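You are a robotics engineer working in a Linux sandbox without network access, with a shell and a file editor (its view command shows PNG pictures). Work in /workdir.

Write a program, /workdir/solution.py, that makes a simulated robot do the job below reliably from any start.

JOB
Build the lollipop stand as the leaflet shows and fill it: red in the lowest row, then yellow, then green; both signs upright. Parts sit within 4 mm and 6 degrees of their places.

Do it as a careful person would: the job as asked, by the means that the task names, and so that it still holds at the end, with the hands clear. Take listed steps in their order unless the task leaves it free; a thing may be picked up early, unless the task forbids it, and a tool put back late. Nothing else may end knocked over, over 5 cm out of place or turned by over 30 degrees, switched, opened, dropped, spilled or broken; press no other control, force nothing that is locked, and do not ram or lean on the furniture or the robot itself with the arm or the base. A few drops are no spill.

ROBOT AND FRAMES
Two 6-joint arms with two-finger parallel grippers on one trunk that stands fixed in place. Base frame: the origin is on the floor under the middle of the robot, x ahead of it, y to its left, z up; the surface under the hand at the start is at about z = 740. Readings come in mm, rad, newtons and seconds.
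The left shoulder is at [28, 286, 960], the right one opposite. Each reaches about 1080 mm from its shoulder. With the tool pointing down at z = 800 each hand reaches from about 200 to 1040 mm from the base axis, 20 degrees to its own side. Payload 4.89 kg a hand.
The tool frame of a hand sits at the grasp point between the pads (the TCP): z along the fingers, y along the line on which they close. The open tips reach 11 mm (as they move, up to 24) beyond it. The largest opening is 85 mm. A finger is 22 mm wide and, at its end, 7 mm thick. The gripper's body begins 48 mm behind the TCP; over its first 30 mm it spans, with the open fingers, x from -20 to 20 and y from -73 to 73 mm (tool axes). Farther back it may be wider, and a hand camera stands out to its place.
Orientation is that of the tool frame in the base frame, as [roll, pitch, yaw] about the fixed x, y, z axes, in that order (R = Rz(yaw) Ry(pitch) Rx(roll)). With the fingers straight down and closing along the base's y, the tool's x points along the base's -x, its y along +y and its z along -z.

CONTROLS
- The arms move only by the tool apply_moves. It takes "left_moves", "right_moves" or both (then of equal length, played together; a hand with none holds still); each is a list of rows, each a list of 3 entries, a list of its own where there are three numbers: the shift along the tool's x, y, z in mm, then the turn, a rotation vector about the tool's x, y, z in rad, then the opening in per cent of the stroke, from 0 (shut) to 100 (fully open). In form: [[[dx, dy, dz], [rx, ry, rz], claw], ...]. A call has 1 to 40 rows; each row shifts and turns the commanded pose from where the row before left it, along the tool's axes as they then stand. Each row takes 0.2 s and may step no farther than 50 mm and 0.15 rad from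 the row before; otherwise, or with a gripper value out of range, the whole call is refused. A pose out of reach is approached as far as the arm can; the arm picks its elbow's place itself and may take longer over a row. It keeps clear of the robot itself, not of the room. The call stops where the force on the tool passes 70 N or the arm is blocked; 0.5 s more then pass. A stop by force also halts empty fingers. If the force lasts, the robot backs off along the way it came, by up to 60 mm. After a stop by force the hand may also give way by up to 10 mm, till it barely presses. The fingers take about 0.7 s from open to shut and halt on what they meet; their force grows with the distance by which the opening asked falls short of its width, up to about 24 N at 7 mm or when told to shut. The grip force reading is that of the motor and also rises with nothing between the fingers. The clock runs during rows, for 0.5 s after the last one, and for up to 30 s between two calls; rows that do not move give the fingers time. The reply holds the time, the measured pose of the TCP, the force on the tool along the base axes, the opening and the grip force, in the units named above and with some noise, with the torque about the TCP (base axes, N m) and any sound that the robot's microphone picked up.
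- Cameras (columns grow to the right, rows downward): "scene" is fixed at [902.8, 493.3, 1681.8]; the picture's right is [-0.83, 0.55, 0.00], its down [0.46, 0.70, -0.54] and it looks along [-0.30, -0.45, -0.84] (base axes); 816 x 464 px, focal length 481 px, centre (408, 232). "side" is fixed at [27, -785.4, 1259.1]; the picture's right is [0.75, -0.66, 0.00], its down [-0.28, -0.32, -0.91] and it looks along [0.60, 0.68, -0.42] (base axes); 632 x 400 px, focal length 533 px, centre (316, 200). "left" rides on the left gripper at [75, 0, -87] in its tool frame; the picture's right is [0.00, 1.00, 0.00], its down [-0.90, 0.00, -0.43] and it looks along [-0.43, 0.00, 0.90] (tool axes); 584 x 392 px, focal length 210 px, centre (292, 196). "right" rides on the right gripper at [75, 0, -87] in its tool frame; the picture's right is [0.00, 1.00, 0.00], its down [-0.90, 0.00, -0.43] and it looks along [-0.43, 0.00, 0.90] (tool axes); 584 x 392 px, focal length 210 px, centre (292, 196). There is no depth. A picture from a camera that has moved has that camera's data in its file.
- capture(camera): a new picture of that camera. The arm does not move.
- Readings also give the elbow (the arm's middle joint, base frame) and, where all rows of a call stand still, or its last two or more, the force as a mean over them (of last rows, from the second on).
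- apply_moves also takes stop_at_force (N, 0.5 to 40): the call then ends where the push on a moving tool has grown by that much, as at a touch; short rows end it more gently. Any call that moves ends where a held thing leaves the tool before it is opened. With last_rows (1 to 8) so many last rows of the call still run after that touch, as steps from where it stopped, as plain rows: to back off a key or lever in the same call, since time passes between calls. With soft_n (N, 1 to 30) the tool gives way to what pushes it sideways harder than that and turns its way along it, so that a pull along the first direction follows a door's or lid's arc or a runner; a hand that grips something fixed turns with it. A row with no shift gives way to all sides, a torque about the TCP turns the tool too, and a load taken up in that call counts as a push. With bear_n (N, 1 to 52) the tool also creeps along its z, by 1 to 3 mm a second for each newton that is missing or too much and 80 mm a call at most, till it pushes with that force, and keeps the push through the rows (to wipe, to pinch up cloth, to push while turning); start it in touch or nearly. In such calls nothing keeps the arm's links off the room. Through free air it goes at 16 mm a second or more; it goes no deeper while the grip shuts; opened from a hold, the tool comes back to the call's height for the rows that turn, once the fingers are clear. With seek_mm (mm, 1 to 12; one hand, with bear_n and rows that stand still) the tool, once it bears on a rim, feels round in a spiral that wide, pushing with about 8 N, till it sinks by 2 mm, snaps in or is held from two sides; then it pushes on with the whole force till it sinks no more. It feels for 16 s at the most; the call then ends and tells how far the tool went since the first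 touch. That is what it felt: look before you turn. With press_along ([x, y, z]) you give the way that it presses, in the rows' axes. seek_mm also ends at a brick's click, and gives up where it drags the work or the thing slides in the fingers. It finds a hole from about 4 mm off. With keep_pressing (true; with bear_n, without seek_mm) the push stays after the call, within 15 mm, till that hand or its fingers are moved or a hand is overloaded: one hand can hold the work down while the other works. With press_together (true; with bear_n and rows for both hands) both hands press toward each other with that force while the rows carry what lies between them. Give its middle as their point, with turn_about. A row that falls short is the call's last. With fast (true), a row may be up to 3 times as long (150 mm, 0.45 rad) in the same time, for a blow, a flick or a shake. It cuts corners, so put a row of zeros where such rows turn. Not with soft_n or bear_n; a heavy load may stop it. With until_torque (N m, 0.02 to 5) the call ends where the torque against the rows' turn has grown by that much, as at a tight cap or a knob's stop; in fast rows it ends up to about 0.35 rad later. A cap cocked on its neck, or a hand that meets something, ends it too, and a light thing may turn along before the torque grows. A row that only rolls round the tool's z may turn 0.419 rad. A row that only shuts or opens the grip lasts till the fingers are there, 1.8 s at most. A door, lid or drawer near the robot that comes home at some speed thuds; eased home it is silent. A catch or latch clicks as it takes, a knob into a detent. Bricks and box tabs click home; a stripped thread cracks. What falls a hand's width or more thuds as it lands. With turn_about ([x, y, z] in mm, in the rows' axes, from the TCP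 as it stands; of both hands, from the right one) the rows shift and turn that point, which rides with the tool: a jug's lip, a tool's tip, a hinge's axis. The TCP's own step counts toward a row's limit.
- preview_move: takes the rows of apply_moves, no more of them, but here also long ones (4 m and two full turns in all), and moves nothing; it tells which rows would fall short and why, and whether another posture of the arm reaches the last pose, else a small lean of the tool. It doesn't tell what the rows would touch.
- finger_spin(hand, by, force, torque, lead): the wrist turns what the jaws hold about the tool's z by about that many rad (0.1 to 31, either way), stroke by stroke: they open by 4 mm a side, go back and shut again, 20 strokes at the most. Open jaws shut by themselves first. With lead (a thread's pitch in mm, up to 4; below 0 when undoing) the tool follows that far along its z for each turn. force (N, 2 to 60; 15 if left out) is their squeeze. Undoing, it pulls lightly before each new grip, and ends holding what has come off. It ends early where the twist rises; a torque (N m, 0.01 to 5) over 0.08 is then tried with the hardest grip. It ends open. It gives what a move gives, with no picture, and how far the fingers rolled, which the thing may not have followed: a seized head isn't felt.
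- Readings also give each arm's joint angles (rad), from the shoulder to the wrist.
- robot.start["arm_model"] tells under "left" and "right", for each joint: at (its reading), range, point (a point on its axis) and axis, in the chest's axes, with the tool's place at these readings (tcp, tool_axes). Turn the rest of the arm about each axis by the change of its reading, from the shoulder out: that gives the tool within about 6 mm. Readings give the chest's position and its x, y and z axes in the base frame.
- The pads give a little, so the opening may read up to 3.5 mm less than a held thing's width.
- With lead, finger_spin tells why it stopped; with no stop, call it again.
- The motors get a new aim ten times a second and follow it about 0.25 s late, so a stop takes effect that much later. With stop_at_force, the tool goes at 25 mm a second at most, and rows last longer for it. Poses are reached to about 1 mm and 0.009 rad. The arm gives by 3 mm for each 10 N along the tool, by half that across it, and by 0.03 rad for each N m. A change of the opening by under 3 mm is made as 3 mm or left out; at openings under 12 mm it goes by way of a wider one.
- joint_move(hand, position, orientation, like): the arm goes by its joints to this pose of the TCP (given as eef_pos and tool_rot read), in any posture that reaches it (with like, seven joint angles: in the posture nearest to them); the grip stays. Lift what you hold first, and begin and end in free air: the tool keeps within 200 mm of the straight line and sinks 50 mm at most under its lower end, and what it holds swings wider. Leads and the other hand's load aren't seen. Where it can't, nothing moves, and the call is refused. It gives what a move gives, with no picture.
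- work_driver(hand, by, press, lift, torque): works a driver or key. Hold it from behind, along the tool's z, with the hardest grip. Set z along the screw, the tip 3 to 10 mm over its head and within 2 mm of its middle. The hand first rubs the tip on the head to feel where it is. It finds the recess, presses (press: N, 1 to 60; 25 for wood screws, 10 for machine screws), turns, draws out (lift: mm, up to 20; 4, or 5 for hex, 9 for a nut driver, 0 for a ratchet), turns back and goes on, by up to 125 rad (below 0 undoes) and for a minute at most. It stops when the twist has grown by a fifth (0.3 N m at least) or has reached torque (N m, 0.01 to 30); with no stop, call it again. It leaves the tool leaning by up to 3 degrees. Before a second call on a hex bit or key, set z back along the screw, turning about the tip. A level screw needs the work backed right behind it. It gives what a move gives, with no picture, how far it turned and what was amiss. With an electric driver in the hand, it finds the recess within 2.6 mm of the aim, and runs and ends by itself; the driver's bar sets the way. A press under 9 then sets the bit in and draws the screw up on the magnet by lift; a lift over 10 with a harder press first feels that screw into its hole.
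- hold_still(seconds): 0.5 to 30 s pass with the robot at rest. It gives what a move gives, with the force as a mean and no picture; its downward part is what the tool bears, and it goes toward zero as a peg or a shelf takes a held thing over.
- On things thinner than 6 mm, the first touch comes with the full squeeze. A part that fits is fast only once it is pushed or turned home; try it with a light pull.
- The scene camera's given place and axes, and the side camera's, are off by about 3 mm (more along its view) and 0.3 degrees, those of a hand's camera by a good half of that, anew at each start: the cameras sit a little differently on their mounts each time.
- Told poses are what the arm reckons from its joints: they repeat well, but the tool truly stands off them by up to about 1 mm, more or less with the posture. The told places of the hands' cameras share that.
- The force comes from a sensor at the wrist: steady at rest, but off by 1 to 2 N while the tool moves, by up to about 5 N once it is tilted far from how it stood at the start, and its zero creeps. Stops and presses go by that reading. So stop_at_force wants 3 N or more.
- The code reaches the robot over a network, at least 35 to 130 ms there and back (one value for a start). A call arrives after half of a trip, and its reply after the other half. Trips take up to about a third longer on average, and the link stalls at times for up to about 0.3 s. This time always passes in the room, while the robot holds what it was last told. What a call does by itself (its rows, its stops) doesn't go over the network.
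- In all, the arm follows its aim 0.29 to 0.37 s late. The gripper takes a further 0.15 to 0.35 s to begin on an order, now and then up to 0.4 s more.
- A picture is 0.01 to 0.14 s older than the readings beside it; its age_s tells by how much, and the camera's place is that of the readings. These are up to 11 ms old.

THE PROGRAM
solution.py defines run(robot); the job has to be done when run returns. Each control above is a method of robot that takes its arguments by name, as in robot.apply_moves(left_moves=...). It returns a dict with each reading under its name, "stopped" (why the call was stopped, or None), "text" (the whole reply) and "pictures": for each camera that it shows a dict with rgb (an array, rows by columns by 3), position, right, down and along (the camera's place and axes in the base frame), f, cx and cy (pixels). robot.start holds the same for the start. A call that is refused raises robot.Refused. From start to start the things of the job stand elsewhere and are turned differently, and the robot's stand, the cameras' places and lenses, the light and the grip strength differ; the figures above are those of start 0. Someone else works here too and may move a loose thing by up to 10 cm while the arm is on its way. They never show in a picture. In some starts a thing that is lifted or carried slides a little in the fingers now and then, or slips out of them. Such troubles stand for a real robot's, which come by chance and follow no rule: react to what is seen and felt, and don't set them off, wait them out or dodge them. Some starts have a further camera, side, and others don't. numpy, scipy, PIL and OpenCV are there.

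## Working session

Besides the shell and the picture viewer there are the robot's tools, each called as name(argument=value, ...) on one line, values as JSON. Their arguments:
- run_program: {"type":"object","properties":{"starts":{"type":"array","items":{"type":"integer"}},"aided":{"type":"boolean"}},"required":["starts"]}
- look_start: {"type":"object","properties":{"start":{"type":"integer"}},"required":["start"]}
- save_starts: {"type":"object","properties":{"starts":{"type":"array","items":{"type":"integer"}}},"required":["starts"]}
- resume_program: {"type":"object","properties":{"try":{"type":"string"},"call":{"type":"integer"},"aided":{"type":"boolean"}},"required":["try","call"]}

Start 0 reads:
time: 0.0
left_eef_pos: [535.1, 167.8, 989.2]
left_tool_rot: [-3.142, 0.0, -3.14]
left_wrist_force: [0.0, 0.0, 0.0]
left_wrist_torque: [0.0, 0.0, 0.0]
left_finger_gap: 85.2
left_grasp_force: 0.0
left_joint angles: [0.237, 0.138, 0.0, 1.824, 1.962, 1.571, 0.237]
left_elbow: [115.1, 399.0, 1381.1]
right_eef_pos: [607.4, -286.0, 1088.3]
right_tool_rot: [3.142, 0.0, -3.141]
right_wrist_force: [0.0, 0.0, 0.0]
right_wrist_torque: [0.0, 0.0, 0.0]
right_finger_gap: 85.2
right_grasp_force: 0.1
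right_joint angles: [0.0, 0.138, 0.0, 1.562, 1.7, 1.571, 0.0]
right_elbow: [118.9, -413.1, 1381.1]
chest position: [0.1, 0.2, 959.9]
chest axes: [[1.0, 0.0004, 0.0], [-0.0004, 1.0, 0.0], [0.0, 0.0, 1.0]]
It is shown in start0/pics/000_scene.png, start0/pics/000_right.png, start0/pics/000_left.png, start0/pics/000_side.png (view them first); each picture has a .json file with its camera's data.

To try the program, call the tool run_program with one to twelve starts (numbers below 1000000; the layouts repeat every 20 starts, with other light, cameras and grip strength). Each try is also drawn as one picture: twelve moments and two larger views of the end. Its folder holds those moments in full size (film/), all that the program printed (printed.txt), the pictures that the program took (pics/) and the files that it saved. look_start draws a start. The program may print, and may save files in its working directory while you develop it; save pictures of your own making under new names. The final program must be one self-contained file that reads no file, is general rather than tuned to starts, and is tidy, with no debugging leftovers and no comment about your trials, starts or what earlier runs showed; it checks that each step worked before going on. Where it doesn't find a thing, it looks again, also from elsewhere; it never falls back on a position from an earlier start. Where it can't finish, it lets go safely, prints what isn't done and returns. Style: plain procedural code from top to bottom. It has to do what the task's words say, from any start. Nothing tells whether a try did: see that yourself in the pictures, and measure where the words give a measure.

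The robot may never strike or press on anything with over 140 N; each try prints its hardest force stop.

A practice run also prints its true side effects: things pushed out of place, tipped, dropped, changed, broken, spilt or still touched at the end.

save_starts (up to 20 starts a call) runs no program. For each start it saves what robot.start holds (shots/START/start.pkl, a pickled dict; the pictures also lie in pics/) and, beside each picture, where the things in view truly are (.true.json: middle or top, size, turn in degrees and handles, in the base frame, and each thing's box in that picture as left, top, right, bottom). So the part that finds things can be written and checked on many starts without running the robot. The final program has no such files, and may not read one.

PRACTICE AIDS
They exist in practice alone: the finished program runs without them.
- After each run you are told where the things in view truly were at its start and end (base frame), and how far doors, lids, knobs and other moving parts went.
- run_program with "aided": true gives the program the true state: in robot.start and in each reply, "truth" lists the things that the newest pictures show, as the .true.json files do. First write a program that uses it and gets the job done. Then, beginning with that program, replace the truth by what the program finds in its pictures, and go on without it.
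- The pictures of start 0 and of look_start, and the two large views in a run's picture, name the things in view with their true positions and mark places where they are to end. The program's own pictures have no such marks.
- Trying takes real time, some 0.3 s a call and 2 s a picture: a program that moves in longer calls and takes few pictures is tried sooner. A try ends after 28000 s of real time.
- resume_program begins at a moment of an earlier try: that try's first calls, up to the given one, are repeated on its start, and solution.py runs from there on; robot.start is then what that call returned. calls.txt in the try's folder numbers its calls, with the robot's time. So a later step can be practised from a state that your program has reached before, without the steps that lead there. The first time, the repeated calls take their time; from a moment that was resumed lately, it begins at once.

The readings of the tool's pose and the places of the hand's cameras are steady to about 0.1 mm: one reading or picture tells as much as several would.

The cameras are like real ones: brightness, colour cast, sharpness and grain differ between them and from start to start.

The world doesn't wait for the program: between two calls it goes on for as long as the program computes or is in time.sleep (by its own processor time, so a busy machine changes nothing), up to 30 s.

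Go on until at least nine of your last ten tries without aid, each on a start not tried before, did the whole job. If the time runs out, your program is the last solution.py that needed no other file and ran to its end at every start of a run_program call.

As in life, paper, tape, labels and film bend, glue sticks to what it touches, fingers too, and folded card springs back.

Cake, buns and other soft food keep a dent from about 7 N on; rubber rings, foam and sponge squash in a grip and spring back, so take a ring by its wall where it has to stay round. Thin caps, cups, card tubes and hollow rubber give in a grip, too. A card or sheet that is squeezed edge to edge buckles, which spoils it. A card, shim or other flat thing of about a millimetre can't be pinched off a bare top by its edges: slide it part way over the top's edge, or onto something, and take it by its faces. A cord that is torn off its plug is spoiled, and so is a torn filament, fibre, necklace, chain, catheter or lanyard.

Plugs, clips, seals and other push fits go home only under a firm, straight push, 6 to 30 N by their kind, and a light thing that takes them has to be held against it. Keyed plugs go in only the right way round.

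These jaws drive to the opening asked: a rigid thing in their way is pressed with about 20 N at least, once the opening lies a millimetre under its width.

```bash
cd /workdir; ls -laR . | head -50; cat start0/pics/*.json; nproc; free -g; python3 -c "import cv2, scipy, numpy; print(cv2.__version__, scipy.__version__, numpy.__version__)"
```

```text
.:
total 16
drwxr-xr-x  4 agent agent 4096 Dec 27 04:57 .
drwxr-xr-x 22 root  root  4096 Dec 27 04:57 ..
drwxr-xr-x  2 agent agent 4096 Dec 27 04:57 pics
drwxr-xr-x  3 agent agent 4096 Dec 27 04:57 start0

./pics:
total 8
drwxr-xr-x 2 agent agent 4096 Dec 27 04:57 .
drwxr-xr-x 4 agent agent 4096 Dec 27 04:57 ..

./start0:
total 12
drwxr-xr-x 3 agent agent 4096 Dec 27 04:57 .
drwxr-xr-x 4 agent agent 4096 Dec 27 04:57 ..
drwxr-xr-x 2 agent agent 4096 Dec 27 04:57 pics

./start0/pics:
total 1720
drwxr-xr-x 2 agent agent   4096 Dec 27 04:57 .
drwxr-xr-x 3 agent agent   4096 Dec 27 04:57 ..
-rw-r--r-- 1 agent agent    192 Jan  1  1970 000_left.json
-rw-r--r-- 1 agent agent 321807 Jan  1  1970 000_left.png
-rw-r--r-- 1 agent agent    194 Jan  1  1970 000_right.json
-rw-r--r-- 1 agent agent 294510 Jan  1  1970 000_right.png
-rw-r--r-- 1 agent agent    196 Jan  1  1970 000_scene.json
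-rw-r--r-- 1 agent agent 675879 Jan  1  1970 000_scene.png
-rw-r--r-- 1 agent agent    196 Jan  1  1970 000_side.json
-rw-r--r-- 1 agent agent 436334 Jan  1  1970 000_side.png
{"position": [459.5, 168.0, 1077.0], "right": [-0.0019, 1.0, 0.0003], "down": [0.9034, 0.0016, 0.4288], "along": [0.4288, 0.001, -0.9034], "f": 210.3, "cx": 292.0, "cy": 196.0, "age_s": 0.033}{"position": [531.7, -286.7, 1175.6], "right": [-0.0011, 1.0, 0.0002], "down": [0.9036, 0.0008, 0.4285], "along": [0.4285, 0.0006, -0.9036], "f": 210.3, "cx": 292.0, "cy": 196.0, "age_s": 0.035}{"position": [902.8, 493.3, 1681.8], "right": [-0.8344, 0.5511, 0.0], "down": [0.4633, 0.7015, -0.5415], "along": [-0.2984, -0.4518, -0.8407], "f": 481.1, "cx": 408.0, "cy": 232.0, "age_s": 0.089}{"position": [27.0, -785.4, 1259.1], "right": [0.7545, -0.6563, 0.0], "down": [-0.2758, -0.3171, -0.9074], "along": [0.5955, 0.6847, -0.4202], "f": 533.0, "cx": 316.0, "cy": 200.0, "age_s": 0.106}2
               total        used        free      shared  buff/cache   available
Mem:               3           0           3           0           0           3
Swap:              0           0           0
4.12.0 1.16.1 2.3.5
```

View /workdir/start0/pics/000_scene.png

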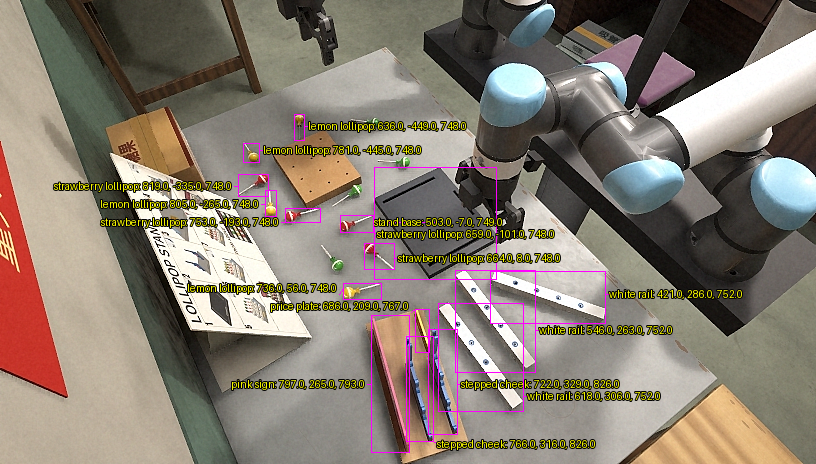

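View /workdir/start0/pics/000_right.png

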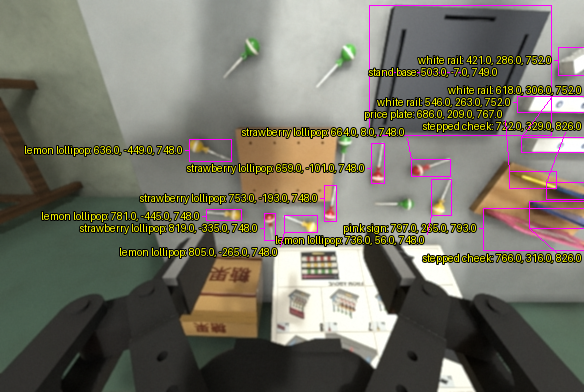

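View /workdir/start0/pics/000_left.png

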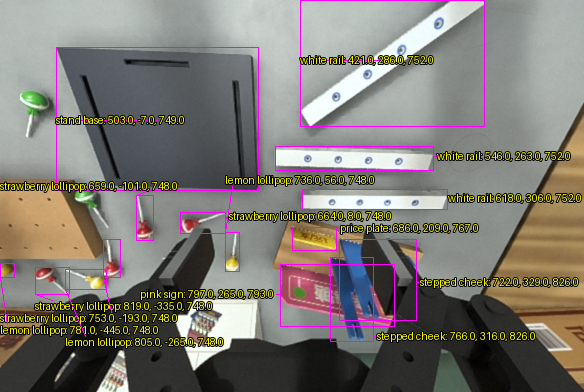

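View /workdir/start0/pics/000_side.png

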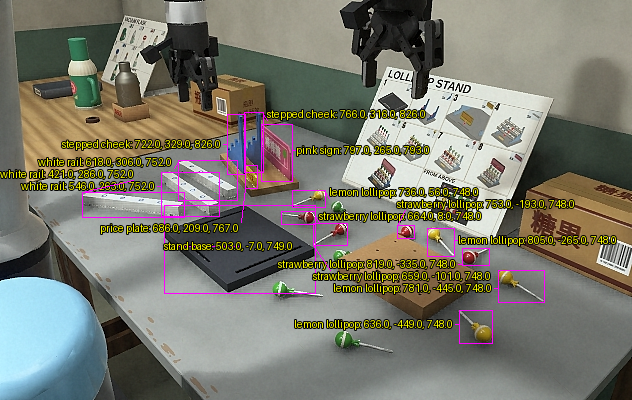

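save_starts(starts=[0,1,2,3,4,5,6,7,8,9,10,11,12,13,14,15,16,17,18,19])

```text
shots/0: start.pkl, pics/000_scene.true.json, pics/000_right.true.json, pics/000_left.true.json, pics/000_side.true.json
shots/1: start.pkl, pics/000_scene.true.json, pics/000_right.true.json, pics/000_left.true.json, pics/000_side.true.json
shots/2: start.pkl, pics/000_scene.true.json, pics/000_right.true.json, pics/000_left.true.json, pics/000_side.true.json
shots/3: start.pkl, pics/000_scene.true.json, pics/000_right.true.json, pics/000_left.true.json, pics/000_side.true.json
shots/4: start.pkl, pics/000_scene.true.json, pics/000_right.true.json, pics/000_left.true.json, pics/000_side.true.json
shots/5: start.pkl, pics/000_scene.true.json, pics/000_right.true.json, pics/000_left.true.json, pics/000_side.true.json
shots/6: start.pkl, pics/000_scene.true.json, pics/000_right.true.json, pics/000_left.true.json, pics/000_side.true.json
shots/7: start.pkl, pics/000_scene.true.json, pics/000_right.true.json, pics/000_left.true.json, pics/000_side.true.json
shots/8: start.pkl, pics/000_scene.true.json, pics/000_right.true.json, pics/000_left.true.json, pics/000_side.true.json
shots/9: start.pkl, pics/000_scene.true.json, pics/000_right.true.json, pics/000_left.true.json, pics/000_side.true.json
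shots/10: start.pkl, pics/000_scene.true.json, pics/000_right.true.json, pics/000_left.true.json, pics/000_side.true.json
shots/11: start.pkl, pics/000_scene.true.json, pics/000_right.true.json, pics/000_left.true.json, pics/000_side.true.json
shots/12: start.pkl, pics/000_scene.true.json, pics/000_right.true.json, pics/000_left.true.json, pics/000_side.true.json
shots/13: start.pkl, pics/000_scene.true.json, pics/000_right.true.json, pics/000_left.true.json, pics/000_side.true.json
shots/14: start.pkl, pics/000_scene.true.json, pics/000_right.true.json, pics/000_left.true.json, pics/000_side.true.json
shots/15: start.pkl, pics/000_scene.true.json, pics/000_right.true.json, pics/000_left.true.json, pics/000_side.true.json
shots/16: start.pkl, pics/000_scene.true.json, pics/000_right.true.json, pics/000_left.true.json, pics/000_side.true.json
shots/17: start.pkl, pics/000_scene.true.json, pics/000_right.true.json, pics/000_left.true.json, pics/000_side.true.json
shots/18: start.pkl, pics/000_scene.true.json, pics/000_right.true.json, pics/000_left.true.json, pics/000_side.true.json
shots/19: start.pkl, pics/000_scene.true.json, pics/000_right.true.json, pics/000_left.true.json, pics/000_side.true.json
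```

```bash
cd /workdir; ls shots/0 shots/0/pics; cat shots/0/pics/000_scene.true.json; echo; python3 -c "
import pickle
d=pickle.load(open('shots/0/start.pkl','rb'))
for k,v in d.items():
    if k=='pictures':
        for c,p in v.items(): print(c,{a:(b if a!='rgb' else b.shape) for a,b in p.items()})
    else: print(k,':',v)
"
```

```text
shots/0:
pics
start.pkl

shots/0/pics:
000_left.json
000_left.png
000_left.true.json
000_right.json
000_right.png
000_right.true.json
000_scene.json
000_scene.png
000_scene.true.json
000_side.json
000_side.png
000_side.true.json
{"time_s": 0.0, "things": [{"name": "stand base", "centre": [503.0, -7.0, 749.0], "size": [244.0, 188.0, 18.0], "yaw": -92.0, "tilt": 0, "foot_top_z": [740.0, 758.0], "box": [374, 167, 496, 279]}, {"name": "stepped cheek", "centre": [766.0, 316.0, 826.0], "size": [144.0, 6.0, 160.0], "yaw": -107.0, "tilt": 0, "foot_top_z": [746.0, 906.0], "box": [406, 336, 433, 441]}, {"name": "stepped cheek", "centre": [722.0, 329.0, 826.0], "size": [144.0, 6.0, 160.0], "yaw": -107.0, "tilt": 0, "foot_top_z": [746.0, 906.0], "box": [428, 329, 457, 434]}, {"name": "price plate", "centre": [686.0, 209.0, 767.0], "size": [80.0, 4.0, 42.0], "yaw": -107.0, "tilt": 0, "foot_top_z": [746.0, 788.0], "box": [415, 309, 429, 352]}, {"name": "pink sign", "centre": [797.0, 265.0, 793.0], "size": [236.0, 4.0, 95.0], "yaw": -107.0, "tilt": 0, "foot_top_z": [746.0, 841.0], "box": [371, 315, 409, 452]}, {"name": "white rail", "centre": [546.0, 263.0, 752.0], "size": [236.0, 24.0, 25.0], "yaw": -92.0, "tilt": 0, "foot_top_z": [740.0, 765.0], "box": [455, 270, 535, 372]}, {"name": "strawberry lollipop", "centre": [819.0, -335.0, 748.0], "size": [26.0, 26.0, 84.0], "yaw": -89.0, "tilt": 81, "foot_top_z": [726.0, 770.0], "box": [238, 174, 268,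 196]}, {"name": "strawberry lollipop", "centre": [664.0, 8.0, 748.0], "size": [26.0, 26.0, 84.0], "yaw": 20.0, "tilt": 81, "foot_top_z": [726.0, 770.0], "box": [364, 243, 394, 269]}, {"name": "strawberry lollipop", "centre": [753.0, -193.0, 748.0], "size": [26.0, 26.0, 84.0], "yaw": 80.0, "tilt": 81, "foot_top_z": [726.0, 770.0], "box": [285, 208, 320, 222]}, {"name": "strawberry lollipop", "centre": [659.0, -101.0, 748.0], "size": [26.0, 26.0, 84.0], "yaw": 90.0, "tilt": 81, "foot_top_z": [726.0, 770.0], "box": [340, 215, 373, 232]}, {"name": "white rail", "centre": [618.0, 306.0, 752.0], "size": [236.0, 24.0, 25.0], "yaw": -90.0, "tilt": 0, "foot_top_z": [740.0, 765.0], "box": [438, 303, 523, 411]}, {"name": "lemon lollipop", "centre": [781.0, -445.0, 748.0], "size": [26.0, 26.0, 84.0], "yaw": 177.0, "tilt": 81, "foot_top_z": [726.0, 770.0], "box": [243, 143, 259, 162]}, {"name": "lemon lollipop", "centre": [736.0, 56.0, 748.0], "size": [26.0, 26.0, 84.0], "yaw": 77.0, "tilt": 81, "foot_top_z": [726.0, 770.0], "box": [343, 283, 381, 299]}, {"name": "lemon lollipop", "centre": [805.0, -265.0, 748.0], "size": [26.0, 26.0, 84.0], "yaw": 162.0, "tilt": 81, "foot_top_z": [726.0, 770.0], "box": [265, 190, 276, 216]}, {"name": "lemon lollipop", "centre": [636.0, -449.0, 748.0], "size": [26.0, 26.0, 84.0], "yaw": -30.0, "tilt": 81, "foot_top_z": [726.0, 770.0], "box": [294, 114, 304, 140]}, {"name": "white rail", "centre": [421.0, 286.0, 752.0], "size": [236.0, 24.0, 25.0], "yaw": 125.0, "tilt": 0, "foot_top_z": [740.0, 765.0], "box": [490, 271, 605, 323]}]}
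stopped : None
text : time: 0.0
left_eef_pos: [535.1, 167.8, 989.2]
left_tool_rot: [-3.142, 0.0, -3.14]
left_wrist_force: [0.0, 0.0, 0.0]
left_wrist_torque: [0.0, 0.0, 0.0]
left_finger_gap: 85.2
left_grasp_force: 0.0
left_joint angles: [0.237, 0.138, 0.0, 1.824, 1.962, 1.571, 0.237]
left_elbow: [115.1, 399.0, 1381.1]
right_eef_pos: [607.4, -286.0, 1088.3]
right_tool_rot: [3.142, 0.0, -3.141]
right_wrist_force: [0.0, 0.0, 0.0]
right_wrist_torque: [0.0, 0.0, 0.0]
right_finger_gap: 85.2
right_grasp_force: 0.1
right_joint angles: [0.0, 0.138, 0.0, 1.562, 1.7, 1.571, 0.0]
right_elbow: [118.9, -413.1, 1381.1]
chest position: [0.1, 0.2, 959.9]
chest axes: [[1.0, 0.0004, 0.0], [-0.0004, 1.0, 0.0], [0.0, 0.0, 1.0]]
time : 0.0
left_eef_pos : [535.1, 167.8, 989.2]
left_tool_rot : [-3.142, 0.0, -3.14]
left_wrist_force : [0.0, 0.0, 0.0]
left_wrist_torque : [0.0, 0.0, 0.0]
left_finger_gap : 85.2
left_grasp_force : 0.0
left_joint angles : [0.237, 0.138, 0.0, 1.824, 1.962, 1.571, 0.237]
left_elbow : [115.1, 399.0, 1381.1]
right_eef_pos : [607.4, -286.0, 1088.3]
right_tool_rot : [3.142, 0.0, -3.141]
right_wrist_force : [0.0, 0.0, 0.0]
right_wrist_torque : [0.0, 0.0, 0.0]
right_finger_gap : 85.2
right_grasp_force : 0.1
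right_joint angles : [0.0, 0.138, 0.0, 1.562, 1.7, 1.571, 0.0]
right_elbow : [118.9, -413.1, 1381.1]
chest position : [0.1, 0.2, 959.9]
chest axes : [[1.0, 0.0004, 0.0], [-0.0004, 1.0, 0.0], [0.0, 0.0, 1.0]]
scene {'position': array([ 902.8,  493.3, 1681.8]), 'right': array([-0.8344,  0.5511,  0.    ]), 'down': array([ 0.4633,  0.7015, -0.5415]), 'along': array([-0.2984, -0.4518, -0.8407]), 'f': 481.1, 'cx': 408.0, 'cy': 232.0, 'age_s': 0.089, 'rgb': (464, 816, 3)}
right {'position': array([ 531.7, -286.7, 1175.6]), 'right': array([-1.1e-03,  1.0e+00,  2.0e-04]), 'down': array([9.036e-01, 8.000e-04, 4.285e-01]), 'along': array([ 4.285e-01,  6.000e-04, -9.036e-01]), 'f': 210.3, 'cx': 292.0, 'cy': 196.0, 'age_s': 0.035, 'rgb': (392, 584, 3)}
left {'position': array([ 459.5,  168. , 1077. ]), 'right': array([-1.9e-03,  1.0e+00,  3.0e-04]), 'down': array([0.9034, 0.0016, 0.4288]), 'along': array([ 0.4288,  0.001 , -0.9034]), 'f': 210.3, 'cx': 292.0, 'cy': 196.0, 'age_s': 0.033, 'rgb': (392, 584, 3)}
side {'position': array([  27. , -785.4, 1259.1]), 'right': array([ 0.7545, -0.6563,  0.    ]), 'down': array([-0.2758, -0.3171, -0.9074]), 'along': array([ 0.5955,  0.6847, -0.4202]), 'f': 533.0, 'cx': 316.0, 'cy': 200.0, 'age_s': 0.106, 'rgb': (400, 632, 3)}
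arm_model : {'left': {'at': [0.23684, 0.13858, 0.0, 1.82387, 1.96245, 1.5708, 0.23736], 'range': [[-2.96706, 2.96706], [-1.65806, 1.95477], [0.0, 0.0], [0.03491, 2.86234], [-1.15192, 4.76475], [-2.96706, 2.96706], [-3.05433, 3.05433]], 'point': [[60.0, 420.0, 0.0], [27.6, 285.8, 0.0], [27.6, 285.8, 0.0], [115.4, 399.4, 420.9], [467.6, 314.4, 271.3], [437.9, 191.0, 271.3], [535.1, 167.5, 171.3]], 'axis': [[0.0, 0.0, -1.0], [0.2346, 0.9721, 0.0], [0.0, 0.0, 0.0], [0.2346, 0.9721, 0.0], [-0.2346, -0.9721, 0.0], [0.9721, -0.2346, 0.0], [0.0, 0.0, 1.0]], 'slides': [False, False, False, False, False, False, False], 'tcp': [535.1, 167.5, 29.2], 'tool_axes': [[-1.0, -0.0007, 0.0], [-0.0007, 1.0, 0.0], [0.0, 0.0, -1.0]]}, 'right': {'at': [-0.00052, 0.13823, 0.0, 1.56224, 1.69995, 1.5708, -0.00035], 'range': [[-2.96706, 2.96706], [-1.65806, 1.95477], [0.0, 0.0], [0.03491, 2.86234], [-1.15192, 4.76475], [-2.96706, 2.96706], [-3.05433, 3.05433]], 'point': [[60.0, -420.0, 0.0], [60.1, -282.0, 0.0], [60.1, -282.0, 0.0], [118.6, -413.0, 420.9], [507.3, -413.2, 370.3], [507.3, -286.2, 370.3], [607.3, -286.3, 270.2]], 'axis': [[0.0, 0.0, 1.0], [0.0005, 1.0, 0.0], [0.0, 0.0, 0.0], [0.0005, 1.0, 0.0], [-0.0005, -1.0, 0.0], [-1.0, 0.0005, 0.0004], [-0.0004, 0.0, -1.0]], 'slides': [False, False, False, False, False, False, False], 'tcp': [607.2, -286.3, 128.2], 'tool_axes': [[-1.0, 0.0001, 0.0004], [0.0001, 1.0, 0.0], [-0.0004, 0.0, -1.0]]}}
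```

```bash
cd /workdir; mkdir -p v; cat > mont.py <<'E'
import sys, cv2, numpy as np
# usage: mont.py out cols scale files...
out=sys.argv[1]; cols=int(sys.argv[2]); sc=float(sys.argv[3])
ims=[]
for f in sys.argv[4:]:
    im=cv2.imread(f)
    if im is None: continue
    im=cv2.resize(im,None,fx=sc,fy=sc,interpolation=cv2.INTER_CUBIC if sc>1 else cv2.INTER_AREA)
    cv2.putText(im,f[-28:],(3,12),cv2.FONT_HERSHEY_SIMPLEX,0.4,(0,255,255),1)
    ims.append(im)
h=max(i.shape[0] for i in ims); w=max(i.shape[1] for i in ims)
rows=(len(ims)+cols-1)//cols
M=np.zeros((rows*h,cols*w,3),np.uint8)
for k,i in enumerate(ims):
    M[(k//cols)*h:(k//cols)*h+i.shape[0],(k%cols)*w:(k%cols)*w+i.shape[1]]=i
cv2.imwrite(out,M)
E
python3 mont.py v/a.png 2 1 shots/{0,1,2,3,4,5}/pics/000_scene.png
python3 - <<'E'
import json,glob,pickle
for s in range(20):
    d=pickle.load(open(f'shots/{s}/start.pkl','rb'))
    T={}
    for f in glob.glob(f'shots/{s}/pics/*.true.json'):
        for t in json.load(open(f))['things']:
            T[(t['name'],tuple(t['centre']))]=t
    print('==',s,list(d['pictures']),d['left_eef_pos'],d['right_eef_pos'],d['chest position'],d['pictures']['scene']['position'],d['pictures']['scene']['f'],d['pictures']['left']['f'],d['pictures']['left']['rgb'].shape)
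    for k in sorted(T):
        t=T[k]
        if 'lolli' not in k[0]: print('  ',k[0],t['centre'],t['size'],t['yaw'])
    print('   ',[(k[0][:3],int(k[1][0]),int(k[1][1])) for k in sorted(T) if 'lolli' in k[0]])
E
```

```text
== 0 ['scene', 'right', 'left', 'side'] [535.1, 167.8, 989.2] [607.4, -286.0, 1088.3] [0.1, 0.2, 959.9] [ 902.8  493.3 1681.8] 481.1 210.3 (392, 584, 3)
   pink sign [797.0, 265.0, 793.0] [236.0, 4.0, 95.0] -107.0
   price plate [686.0, 209.0, 767.0] [80.0, 4.0, 42.0] -107.0
   stand base [503.0, -7.0, 749.0] [244.0, 188.0, 18.0] -92.0
   stepped cheek [722.0, 329.0, 826.0] [144.0, 6.0, 160.0] -107.0
   stepped cheek [766.0, 316.0, 826.0] [144.0, 6.0, 160.0] -107.0
   white rail [421.0, 286.0, 752.0] [236.0, 24.0, 25.0] 125.0
   white rail [546.0, 263.0, 752.0] [236.0, 24.0, 25.0] -92.0
   white rail [618.0, 306.0, 752.0] [236.0, 24.0, 25.0] -90.0
    [('lem', 636, -449), ('lem', 736, 56), ('lem', 781, -445), ('lem', 805, -265), ('str', 659, -101), ('str', 664, 8), ('str', 753, -193), ('str', 819, -335)]
== 1 ['scene', 'right', 'left', 'side'] [531.5, 179.4, 1001.5] [531.5, -178.4, 1086.8] [-0.1, 0.0, 959.9] [-102.5 -682.6 1443.2] 637.4 210.3 (392, 584, 3)
   pink sign [865.0, 346.0, 793.0] [236.0, 4.0, 95.0] -89.0
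   price plate [776.0, 260.0, 767.0] [80.0, 4.0, 42.0] -89.0
   stand base [600.0, 35.0, 749.0] [244.0, 188.0, 18.0] -90.0
   stepped cheek [774.0, 385.0, 826.0] [144.0, 6.0, 160.0] -89.0
   stepped cheek [820.0, 385.0, 826.0] [144.0, 6.0, 160.0] -89.0
   white rail [448.0, 305.0, 752.0] [236.0, 24.0, 25.0] -78.0
   white rail [558.0, 311.0, 752.0] [236.0, 24.0, 25.0] -81.0
   white rail [663.0, 310.0, 752.0] [236.0, 24.0, 25.0] -67.0
    [('lem', 372, -238), ('lem', 465, -165), ('lem', 645, -129), ('lem', 720, -188), ('str', 359, -102), ('str', 441, 80), ('str', 608, -450), ('str', 744, -307)]
== 2 ['scene', 'right', 'left', 'side'] [579.1, 222.5, 1030.3] [711.4, -363.0, 1012.1] [0.2, -0.0, 960.1] [ 105.3  745.8 1430. ] 534.5 210.3 (392, 584, 3)
   pink sign [915.0, 385.0, 793.0] [236.0, 4.0, 95.0] -91.0
   price plate [824.0, 302.0, 767.0] [80.0, 4.0, 42.0] -91.0
   stand base [707.0, 101.0, 749.0] [244.0, 188.0, 18.0] -87.0
   stepped cheek [825.0, 427.0, 826.0] [144.0, 6.0, 160.0] -91.0
   stepped cheek [871.0, 426.0, 826.0] [144.0, 6.0, 160.0] -91.0
   white rail [459.0, 419.0, 752.0] [236.0, 24.0, 25.0] 59.0
   white rail [639.0, 395.0, 752.0] [236.0, 24.0, 25.0] 86.0
   white rail [753.0, 367.0, 752.0] [236.0, 24.0, 25.0] 97.0
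    [('lem', 484, 52), ('lem', 715, -404), ('lem', 730, -298), ('lem', 862, 47), ('str', 603, -378), ('str', 755, -69), ('str', 869, -273), ('str', 869, -198)]
== 3 ['scene', 'right', 'left', 'side'] [584.0, 367.4, 993.5] [663.6, -254.5, 1084.5] [-0.1, 0.0, 960.1] [ 842.9  674.4 1595.6] 449.2 210.3 (392, 584, 3)
   pink sign [810.0, 382.0, 793.0] [236.0, 4.0, 95.0] -110.0
   price plate [696.0, 332.0, 767.0] [80.0, 4.0, 42.0] -110.0
   stand base [474.0, 105.0, 749.0] [244.0, 188.0, 18.0] -167.0
   stepped cheek [739.0, 450.0, 826.0] [144.0, 6.0, 160.0] -110.0
   stepped cheek [782.0, 434.0, 826.0] [144.0, 6.0, 160.0] -110.0
   white rail [450.0, 415.0, 752.0] [236.0, 24.0, 25.0] -75.0
   white rail [539.0, 395.0, 752.0] [236.0, 24.0, 25.0] -85.0
   white rail [602.0, 425.0, 752.0] [236.0, 24.0, 25.0] -95.0
    [('lem', 490, -342), ('lem', 541, -63), ('lem', 727, -41), ('lem', 768, 189), ('str', 482, -161), ('str', 581, -373), ('str', 712, 66), ('str', 762, -215)]
== 4 ['scene', 'right', 'left', 'side'] [608.9, 164.3, 1039.8] [653.2, -323.4, 1004.3] [0.0, -0.0, 960.1] [ 217.3  971.8 1694.6] 637.4 210.3 (392, 584, 3)
   pink sign [972.0, 373.0, 793.0] [236.0, 4.0, 95.0] -75.0
   price plate [907.0, 268.0, 767.0] [80.0, 4.0, 42.0] -75.0
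   stand base [750.0, 35.0, 749.0] [244.0, 188.0, 18.0] -90.0
   stepped cheek [875.0, 389.0, 826.0] [144.0, 6.0, 160.0] -75.0
   stepped cheek [919.0, 401.0, 826.0] [144.0, 6.0, 160.0] -75.0
   white rail [525.0, 297.0, 752.0] [236.0, 24.0, 25.0] -59.0
   white rail [727.0, 297.0, 752.0] [236.0, 24.0, 25.0] -86.0
   white rail [792.0, 373.0, 752.0] [236.0, 24.0, 25.0] 96.0
    [('lem', 508, -94), ('lem', 858, -436), ('lem', 922, -94), ('lem', 932, -198), ('str', 596, -257), ('str', 600, -18), ('str', 690, -133), ('str', 860, -203)]
== 5 ['scene', 'right', 'left', 'side'] [543.5, 135.0, 1053.0] [545.5, -242.1, 1059.9] [0.0, -0.0, 960.1] [ 839.5  660.2 1555.1] 470.9 210.3 (392, 584, 3)
   pink sign [788.0, 302.0, 793.0] [236.0, 4.0, 95.0] -100.0
   price plate [685.0, 234.0, 767.0] [80.0, 4.0, 42.0] -100.0
   stand base [600.0, -15.0, 749.0] [244.0, 188.0, 18.0] -90.0
   stepped cheek [706.0, 357.0, 826.0] [144.0, 6.0, 160.0] -100.0
   stepped cheek [751.0, 349.0, 826.0] [144.0, 6.0, 160.0] -100.0
   white rail [388.0, 129.0, 752.0] [236.0, 24.0, 25.0] 65.0
   white rail [534.0, 244.0, 752.0] [236.0, 24.0, 25.0] -88.0
   white rail [599.0, 268.0, 752.0] [236.0, 24.0, 25.0] -90.0
    [('lem', 395, -198), ('lem', 397, -125), ('lem', 757, -49), ('lem', 775, -164), ('str', 417, -46), ('str', 488, -196), ('str', 748, -285), ('str', 763, -248)]
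== 6 ['scene', 'right', 'left', 'side'] [616.0, 176.9, 1011.9] [691.1, -401.1, 987.8] [0.2, -0.1, 960.1] [ 909.2  519.2 1672.1] 523.8 210.3 (392, 584, 3)
   pink sign [896.0, 170.0, 793.0] [236.0, 4.0, 95.0] -117.0
   price plate [777.0, 136.0, 767.0] [80.0, 4.0, 42.0] -117.0
   stand base [650.0, -115.0, 749.0] [244.0, 188.0, 18.0] -90.0
   stepped cheek [834.0, 247.0, 826.0] [144.0, 6.0, 160.0] -117.0
   stepped cheek [875.0, 226.0, 826.0] [144.0, 6.0, 160.0] -117.0
   white rail [408.0, 222.0, 752.0] [236.0, 24.0, 25.0] -56.0
   white rail [526.0, 148.0, 752.0] [236.0, 24.0, 25.0] -85.0
   white rail [665.0, 172.0, 752.0] [236.0, 24.0, 25.0] -102.0
    [('lem', 434, -386), ('lem', 461, -170), ('lem', 630, -273), ('lem', 805, -13), ('str', 443, -264), ('str', 685, -609), ('str', 764, -299), ('str', 789, -439)]
== 7 ['scene', 'right', 'left', 'side'] [554.2, 84.2, 1058.9] [592.2, -424.7, 1030.4] [-0.0, -0.0, 960.0] [ 886.7  393.3 1693.6] 392.9 210.3 (392, 584, 3)
   pink sign [851.0, 210.0, 793.0] [236.0, 4.0, 95.0] -98.0
   price plate [750.0, 138.0, 767.0] [80.0, 4.0, 42.0] -98.0
   stand base [483.0, -86.0, 749.0] [244.0, 188.0, 18.0] 155.0
   stepped cheek [768.0, 262.0, 826.0] [144.0, 6.0, 160.0] -98.0
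   stepped cheek [814.0, 255.0, 826.0] [144.0, 6.0, 160.0] -98.0
   white rail [428.0, 194.0, 752.0] [236.0, 24.0, 25.0] 109.0
   white rail [569.0, 239.0, 752.0] [236.0, 24.0, 25.0] -84.0
   white rail [678.0, 271.0, 752.0] [236.0, 24.0, 25.0] -87.0
    [('lem', 429, -367), ('lem', 559, -355), ('lem', 758, -313), ('lem', 799, -99), ('str', 557, -492), ('str', 631, -541), ('str', 652, -489), ('str', 737, -86)]
== 8 ['scene', 'right', 'left', 'side'] [553.4, 86.9, 1052.4] [582.5, -467.7, 1073.8] [0.1, -0.0, 960.1] [  58.8 -728.1 1423.6] 593.2 210.3 (392, 584, 3)
   pink sign [899.0, 198.0, 793.0] [236.0, 4.0, 95.0] -112.0
   price plate [784.0, 153.0, 767.0] [80.0, 4.0, 42.0] -112.0
   stand base [632.0, -41.0, 749.0] [244.0, 188.0, 18.0] -88.0
   stepped cheek [831.0, 268.0, 826.0] [144.0, 6.0, 160.0] -112.0
   stepped cheek [873.0, 251.0, 826.0] [144.0, 6.0, 160.0] -112.0
   white rail [481.0, 302.0, 752.0] [236.0, 24.0, 25.0] -87.0
   white rail [491.0, 19.0, 752.0] [236.0, 24.0, 25.0] 84.0
   white rail [667.0, 294.0, 752.0] [236.0, 24.0, 25.0] 64.0
    [('lem', 493, -461), ('lem', 533, -299), ('lem', 657, -506), ('lem', 703, -246), ('str', 409, -154), ('str', 426, -270), ('str', 722, -195), ('str', 727, -491)]
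== 9 ['scene', 'right', 'left', 'side'] [580.8, 291.3, 1049.9] [657.0, -275.2, 993.2] [0.0, 0.2, 959.8] [  55.4  826.9 1409.2] 539.9 210.3 (392, 584, 3)
   pink sign [714.0, 383.0, 793.0] [236.0, 4.0, 95.0] -106.0
   price plate [604.0, 325.0, 767.0] [80.0, 4.0, 42.0] -106.0
   stand base [600.0, 85.0, 749.0] [244.0, 188.0, 18.0] -90.0
   stepped cheek [638.0, 446.0, 826.0] [144.0, 6.0, 160.0] -106.0
   stepped cheek [683.0, 433.0, 826.0] [144.0, 6.0, 160.0] -106.0
   white rail [336.0, 278.0, 752.0] [236.0, 24.0, 25.0] 136.0
   white rail [523.0, 404.0, 752.0] [236.0, 24.0, 25.0] 85.0
   white rail [862.0, 360.0, 752.0] [236.0, 24.0, 25.0] 90.0
    [('lem', 381, -94), ('lem', 409, 84), ('lem', 524, -87), ('lem', 747, 167), ('str', 348, -183), ('str', 427, -57), ('str', 730, -199), ('str', 769, -343)]
== 10 ['scene', 'right', 'left', 'side'] [552.0, 99.2, 987.2] [577.7, -448.9, 980.4] [-0.0, -0.1, 960.1] [ 871.2  998.6 1658.6] 637.4 210.3 (392, 584, 3)
   pink sign [800.0, 198.0, 793.0] [236.0, 4.0, 95.0] -90.0
   price plate [710.0, 114.0, 767.0] [80.0, 4.0, 42.0] -90.0
   stand base [406.0, -45.0, 749.0] [244.0, 188.0, 18.0] 103.0
   stepped cheek [711.0, 239.0, 826.0] [144.0, 6.0, 160.0] -90.0
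   stepped cheek [757.0, 238.0, 826.0] [144.0, 6.0, 160.0] -90.0
   white rail [418.0, 240.0, 752.0] [236.0, 24.0, 25.0] -99.0
   white rail [554.0, 272.0, 752.0] [236.0, 24.0, 25.0] -99.0
   white rail [643.0, 174.0, 752.0] [236.0, 24.0, 25.0] -88.0
    [('lem', 428, -347), ('lem', 667, -179), ('lem', 704, -442), ('lem', 770, -281), ('str', 391, -256), ('str', 687, -4), ('str', 723, -92), ('str', 778, -333)]
== 11 ['scene', 'right', 'left', 'side'] [546.5, 269.6, 1039.4] [545.0, -130.7, 1029.6] [-0.0, 0.0, 959.9] [ 451.6 -762.7 1518.9] 458.7 210.3 (392, 584, 3)
   pink sign [814.0, 364.0, 793.0] [236.0, 4.0, 95.0] -92.0
   price plate [721.0, 282.0, 767.0] [80.0, 4.0, 42.0] -92.0
   stand base [659.0, 58.0, 749.0] [244.0, 188.0, 18.0] -92.0
   stepped cheek [725.0, 407.0, 826.0] [144.0, 6.0, 160.0] -92.0
   stepped cheek [771.0, 406.0, 826.0] [144.0, 6.0, 160.0] -92.0
   white rail [430.0, 165.0, 752.0] [236.0, 24.0, 25.0] 77.0
   white rail [562.0, 319.0, 752.0] [236.0, 24.0, 25.0] -89.0
   white rail [630.0, 358.0, 752.0] [236.0, 24.0, 25.0] -89.0
    [('lem', 426, -222), ('lem', 810, -174), ('lem', 814, -253), ('lem', 858, -403), ('str', 469, -105), ('str', 504, -370), ('str', 570, -298), ('str', 839, 37)]
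== 12 ['scene', 'right', 'left', 'side'] [591.3, 188.9, 1046.5] [598.9, -379.3, 1012.4] [-0.1, -0.0, 960.1] [ 323.9  653.4 1398.3] 609.7 210.3 (392, 584, 3)
   pink sign [854.0, 196.0, 793.0] [236.0, 4.0, 95.0] -88.0
   price plate [767.0, 108.0, 767.0] [80.0, 4.0, 42.0] -88.0
   stand base [671.0, -80.0, 749.0] [244.0, 188.0, 18.0] -179.0
   stepped cheek [762.0, 233.0, 826.0] [144.0, 6.0, 160.0] -88.0
   stepped cheek [808.0, 235.0, 826.0] [144.0, 6.0, 160.0] -88.0
   white rail [468.0, 130.0, 752.0] [236.0, 24.0, 25.0] -80.0
   white rail [544.0, 157.0, 752.0] [236.0, 24.0, 25.0] -84.0
   white rail [693.0, 168.0, 752.0] [236.0, 24.0, 25.0] -87.0
    [('lem', 448, -346), ('lem', 580, -577), ('lem', 705, -263), ('lem', 753, -481), ('str', 387, -154), ('str', 461, -38), ('str', 736, -350), ('str', 772, -344)]
== 13 ['scene', 'right', 'left', 'side'] [674.3, 162.0, 1015.7] [539.5, -441.3, 1049.4] [0.0, -0.1, 959.8] [ 729.3 -668.4 1634.7] 435.7 210.3 (392, 584, 3)
   pink sign [802.0, 270.0, 793.0] [236.0, 4.0, 95.0] -94.0
   price plate [706.0, 192.0, 767.0] [80.0, 4.0, 42.0] -94.0
   stand base [670.0, -33.0, 749.0] [244.0, 188.0, 18.0] -114.0
   stepped cheek [715.0, 316.0, 826.0] [144.0, 6.0, 160.0] -94.0
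   stepped cheek [761.0, 313.0, 826.0] [144.0, 6.0, 160.0] -94.0
   white rail [437.0, 279.0, 752.0] [236.0, 24.0, 25.0] -124.0
   white rail [572.0, 279.0, 752.0] [236.0, 24.0, 25.0] -85.0
   white rail [653.0, 278.0, 752.0] [236.0, 24.0, 25.0] -91.0
    [('lem', 408, -344), ('lem', 455, -193), ('lem', 707, -437), ('lem', 774, -242), ('str', 410, 51), ('str', 701, -255), ('str', 739, -366), ('str', 778, -400)]
== 14 ['scene', 'right', 'left', 'side'] [640.9, 157.9, 1058.2] [601.6, -382.6, 1039.4] [-0.1, 0.1, 959.9] [  31.1 1005.5 1674.9] 637.4 210.3 (392, 584, 3)
   pink sign [798.0, 336.0, 793.0] [236.0, 4.0, 95.0] -78.0
   price plate [728.0, 234.0, 767.0] [80.0, 4.0, 42.0] -78.0
   stand base [600.0, -15.0, 749.0] [244.0, 188.0, 18.0] -90.0
   stepped cheek [701.0, 356.0, 826.0] [144.0, 6.0, 160.0] -78.0
   stepped cheek [746.0, 366.0, 826.0] [144.0, 6.0, 160.0] -78.0
   white rail [345.0, 135.0, 752.0] [236.0, 24.0, 25.0] -102.0
   white rail [535.0, 268.0, 752.0] [236.0, 24.0, 25.0] -70.0
   white rail [625.0, 292.0, 752.0] [236.0, 24.0, 25.0] -86.0
    [('lem', 590, -168), ('lem', 758, -157), ('lem', 761, -110), ('lem', 762, -311), ('str', 423, -330), ('str', 436, -70), ('str', 664, -161), ('str', 720, -455)]
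== 15 ['scene', 'right', 'left', 'side'] [644.7, 49.2, 995.6] [589.2, -431.9, 1021.3] [0.1, -0.0, 960.0] [ 838.8 -754.8 1669.9] 439.9 210.3 (392, 584, 3)
   pink sign [801.0, 174.0, 793.0] [236.0, 4.0, 95.0] -105.0
   price plate [693.0, 114.0, 767.0] [80.0, 4.0, 42.0] -105.0
   stand base [598.0, -117.0, 749.0] [244.0, 188.0, 18.0] -89.0
   stepped cheek [724.0, 235.0, 826.0] [144.0, 6.0, 160.0] -105.0
   stepped cheek [769.0, 224.0, 826.0] [144.0, 6.0, 160.0] -105.0
   white rail [369.0, 216.0, 752.0] [236.0, 24.0, 25.0] -75.0
   white rail [378.0, 64.0, 752.0] [236.0, 24.0, 25.0] 177.0
   white rail [571.0, 213.0, 752.0] [236.0, 24.0, 25.0] -119.0
    [('lem', 400, -519), ('lem', 432, -350), ('lem', 519, -326), ('lem', 770, -145), ('str', 443, -130), ('str', 457, -478), ('str', 748, -328), ('str', 804, -529)]
== 16 ['scene', 'right', 'left', 'side'] [698.1, 219.9, 979.8] [546.4, -427.5, 1030.7] [0.2, 0.1, 960.0] [ 910.8 -617.3 1643.5] 487.7 210.3 (392, 584, 3)
   pink sign [859.0, 284.0, 793.0] [236.0, 4.0, 95.0] -71.0
   price plate [803.0, 174.0, 767.0] [80.0, 4.0, 42.0] -71.0
   stand base [576.0, -16.0, 749.0] [244.0, 188.0, 18.0] -95.0
   stepped cheek [761.0, 291.0, 826.0] [144.0, 6.0, 160.0] -71.0
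   stepped cheek [804.0, 307.0, 826.0] [144.0, 6.0, 160.0] -71.0
   white rail [369.0, 179.0, 752.0] [236.0, 24.0, 25.0] -87.0
   white rail [536.0, 301.0, 752.0] [236.0, 24.0, 25.0] -87.0
   white rail [638.0, 263.0, 752.0] [236.0, 24.0, 25.0] 112.0
    [('lem', 386, -210), ('lem', 525, -371), ('lem', 761, -121), ('lem', 761, -10), ('str', 447, -302), ('str', 610, -480), ('str', 614, -404), ('str', 751, -309)]
== 17 ['scene', 'right', 'left', 'side'] [523.0, 201.2, 1063.9] [558.0, -299.5, 1029.9] [-0.1, -0.1, 959.9] [  22.1 -667.5 1448.1] 637.4 210.3 (392, 584, 3)
   pink sign [789.0, 317.0, 793.0] [236.0, 4.0, 95.0] -95.0
   price plate [692.0, 241.0, 767.0] [80.0, 4.0, 42.0] -95.0
   stand base [650.0, 29.0, 749.0] [244.0, 188.0, 18.0] 176.0
   stepped cheek [703.0, 365.0, 826.0] [144.0, 6.0, 160.0] -95.0
   stepped cheek [749.0, 361.0, 826.0] [144.0, 6.0, 160.0] -95.0
   white rail [322.0, 70.0, 752.0] [236.0, 24.0, 25.0] 113.0
   white rail [536.0, 334.0, 752.0] [236.0, 24.0, 25.0] -102.0
   white rail [634.0, 300.0, 752.0] [236.0, 24.0, 25.0] -86.0
    [('lem', 624, -434), ('lem', 713, -186), ('lem', 754, -278), ('lem', 780, -148), ('str', 444, -109), ('str', 516, -261), ('str', 656, -464), ('str', 685, -269)]
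== 18 ['scene', 'right', 'left', 'side'] [539.0, 154.3, 980.4] [536.6, -422.9, 1072.2] [-0.2, 0.1, 960.0] [ 872.2  494.2 1659.9] 416.5 210.3 (392, 584, 3)
   pink sign [771.0, 252.0, 793.0] [236.0, 4.0, 95.0] -90.0
   price plate [681.0, 167.0, 767.0] [80.0, 4.0, 42.0] -90.0
   stand base [600.0, -65.0, 749.0] [244.0, 188.0, 18.0] -90.0
   stepped cheek [681.0, 292.0, 826.0] [144.0, 6.0, 160.0] -90.0
   stepped cheek [727.0, 292.0, 826.0] [144.0, 6.0, 160.0] -90.0
   white rail [387.0, -2.0, 752.0] [236.0, 24.0, 25.0] -129.0
   white rail [550.0, 290.0, 752.0] [236.0, 24.0, 25.0] 91.0
   white rail [632.0, 276.0, 752.0] [236.0, 24.0, 25.0] 91.0
    [('lem', 401, -264), ('lem', 556, -226), ('lem', 762, -239), ('lem', 774, -158), ('str', 464, -409), ('str', 687, -450), ('str', 711, -331), ('str', 774, -338)]
== 19 ['scene', 'right', 'left', 'side'] [527.6, 273.9, 1036.0] [537.8, -155.7, 1086.1] [0.0, -0.1, 960.1] [ 163.5 -621.8 1445.7] 538.3 210.3 (392, 584, 3)
   pink sign [859.0, 394.0, 793.0] [236.0, 4.0, 95.0] -86.0
   price plate [775.0, 302.0, 767.0] [80.0, 4.0, 42.0] -86.0
   stand base [589.0, 110.0, 749.0] [244.0, 188.0, 18.0] -179.0
   stepped cheek [766.0, 427.0, 826.0] [144.0, 6.0, 160.0] -86.0
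   stepped cheek [812.0, 430.0, 826.0] [144.0, 6.0, 160.0] -86.0
   white rail [371.0, 322.0, 752.0] [236.0, 24.0, 25.0] 90.0
   white rail [469.0, 361.0, 752.0] [236.0, 24.0, 25.0] -94.0
   white rail [576.0, 407.0, 752.0] [236.0, 24.0, 25.0] -96.0
    [('lem', 449, -92), ('lem', 507, -49), ('lem', 626, -48), ('lem', 785, -334), ('str', 362, -180), ('str', 470, -341), ('str', 535, -342), ('str', 780, -30)]
```

View /workdir/v/a.png

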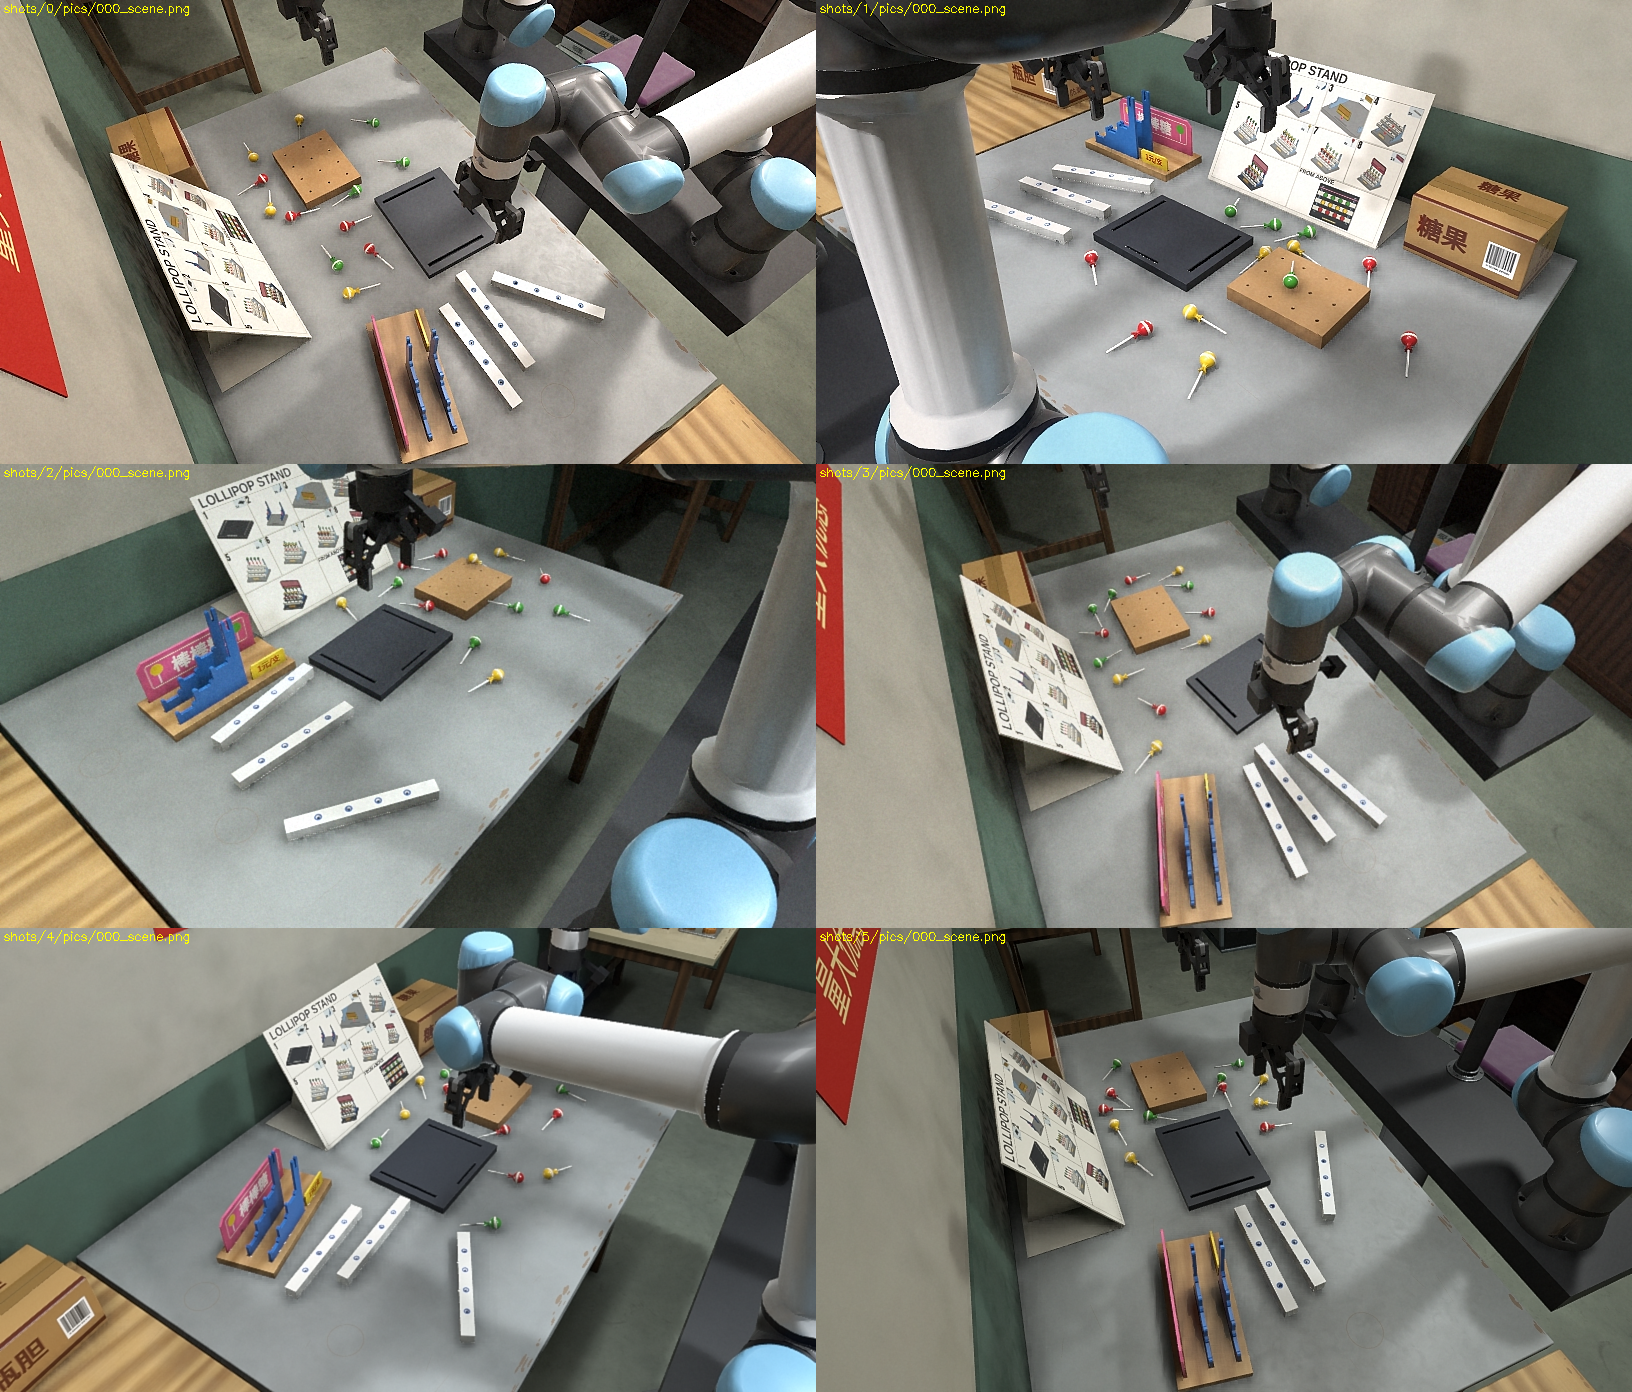

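```bash
cd /workdir; python3 mont.py v/a.png 3 0.8 shots/{6,7,8,9,10,11,12,13,14,15,16,17,18,19}/pics/000_scene.png; cat shots/*/pics/*.true.json | grep -o '"name": "[a-z ]*"' | sort | uniq -c
```

```text
    320 "name": "lemon lollipop"
     80 "name": "pink sign"
     80 "name": "price plate"
     80 "name": "stand base"
    160 "name": "stepped cheek"
    320 "name": "strawberry lollipop"
    240 "name": "white rail"
```

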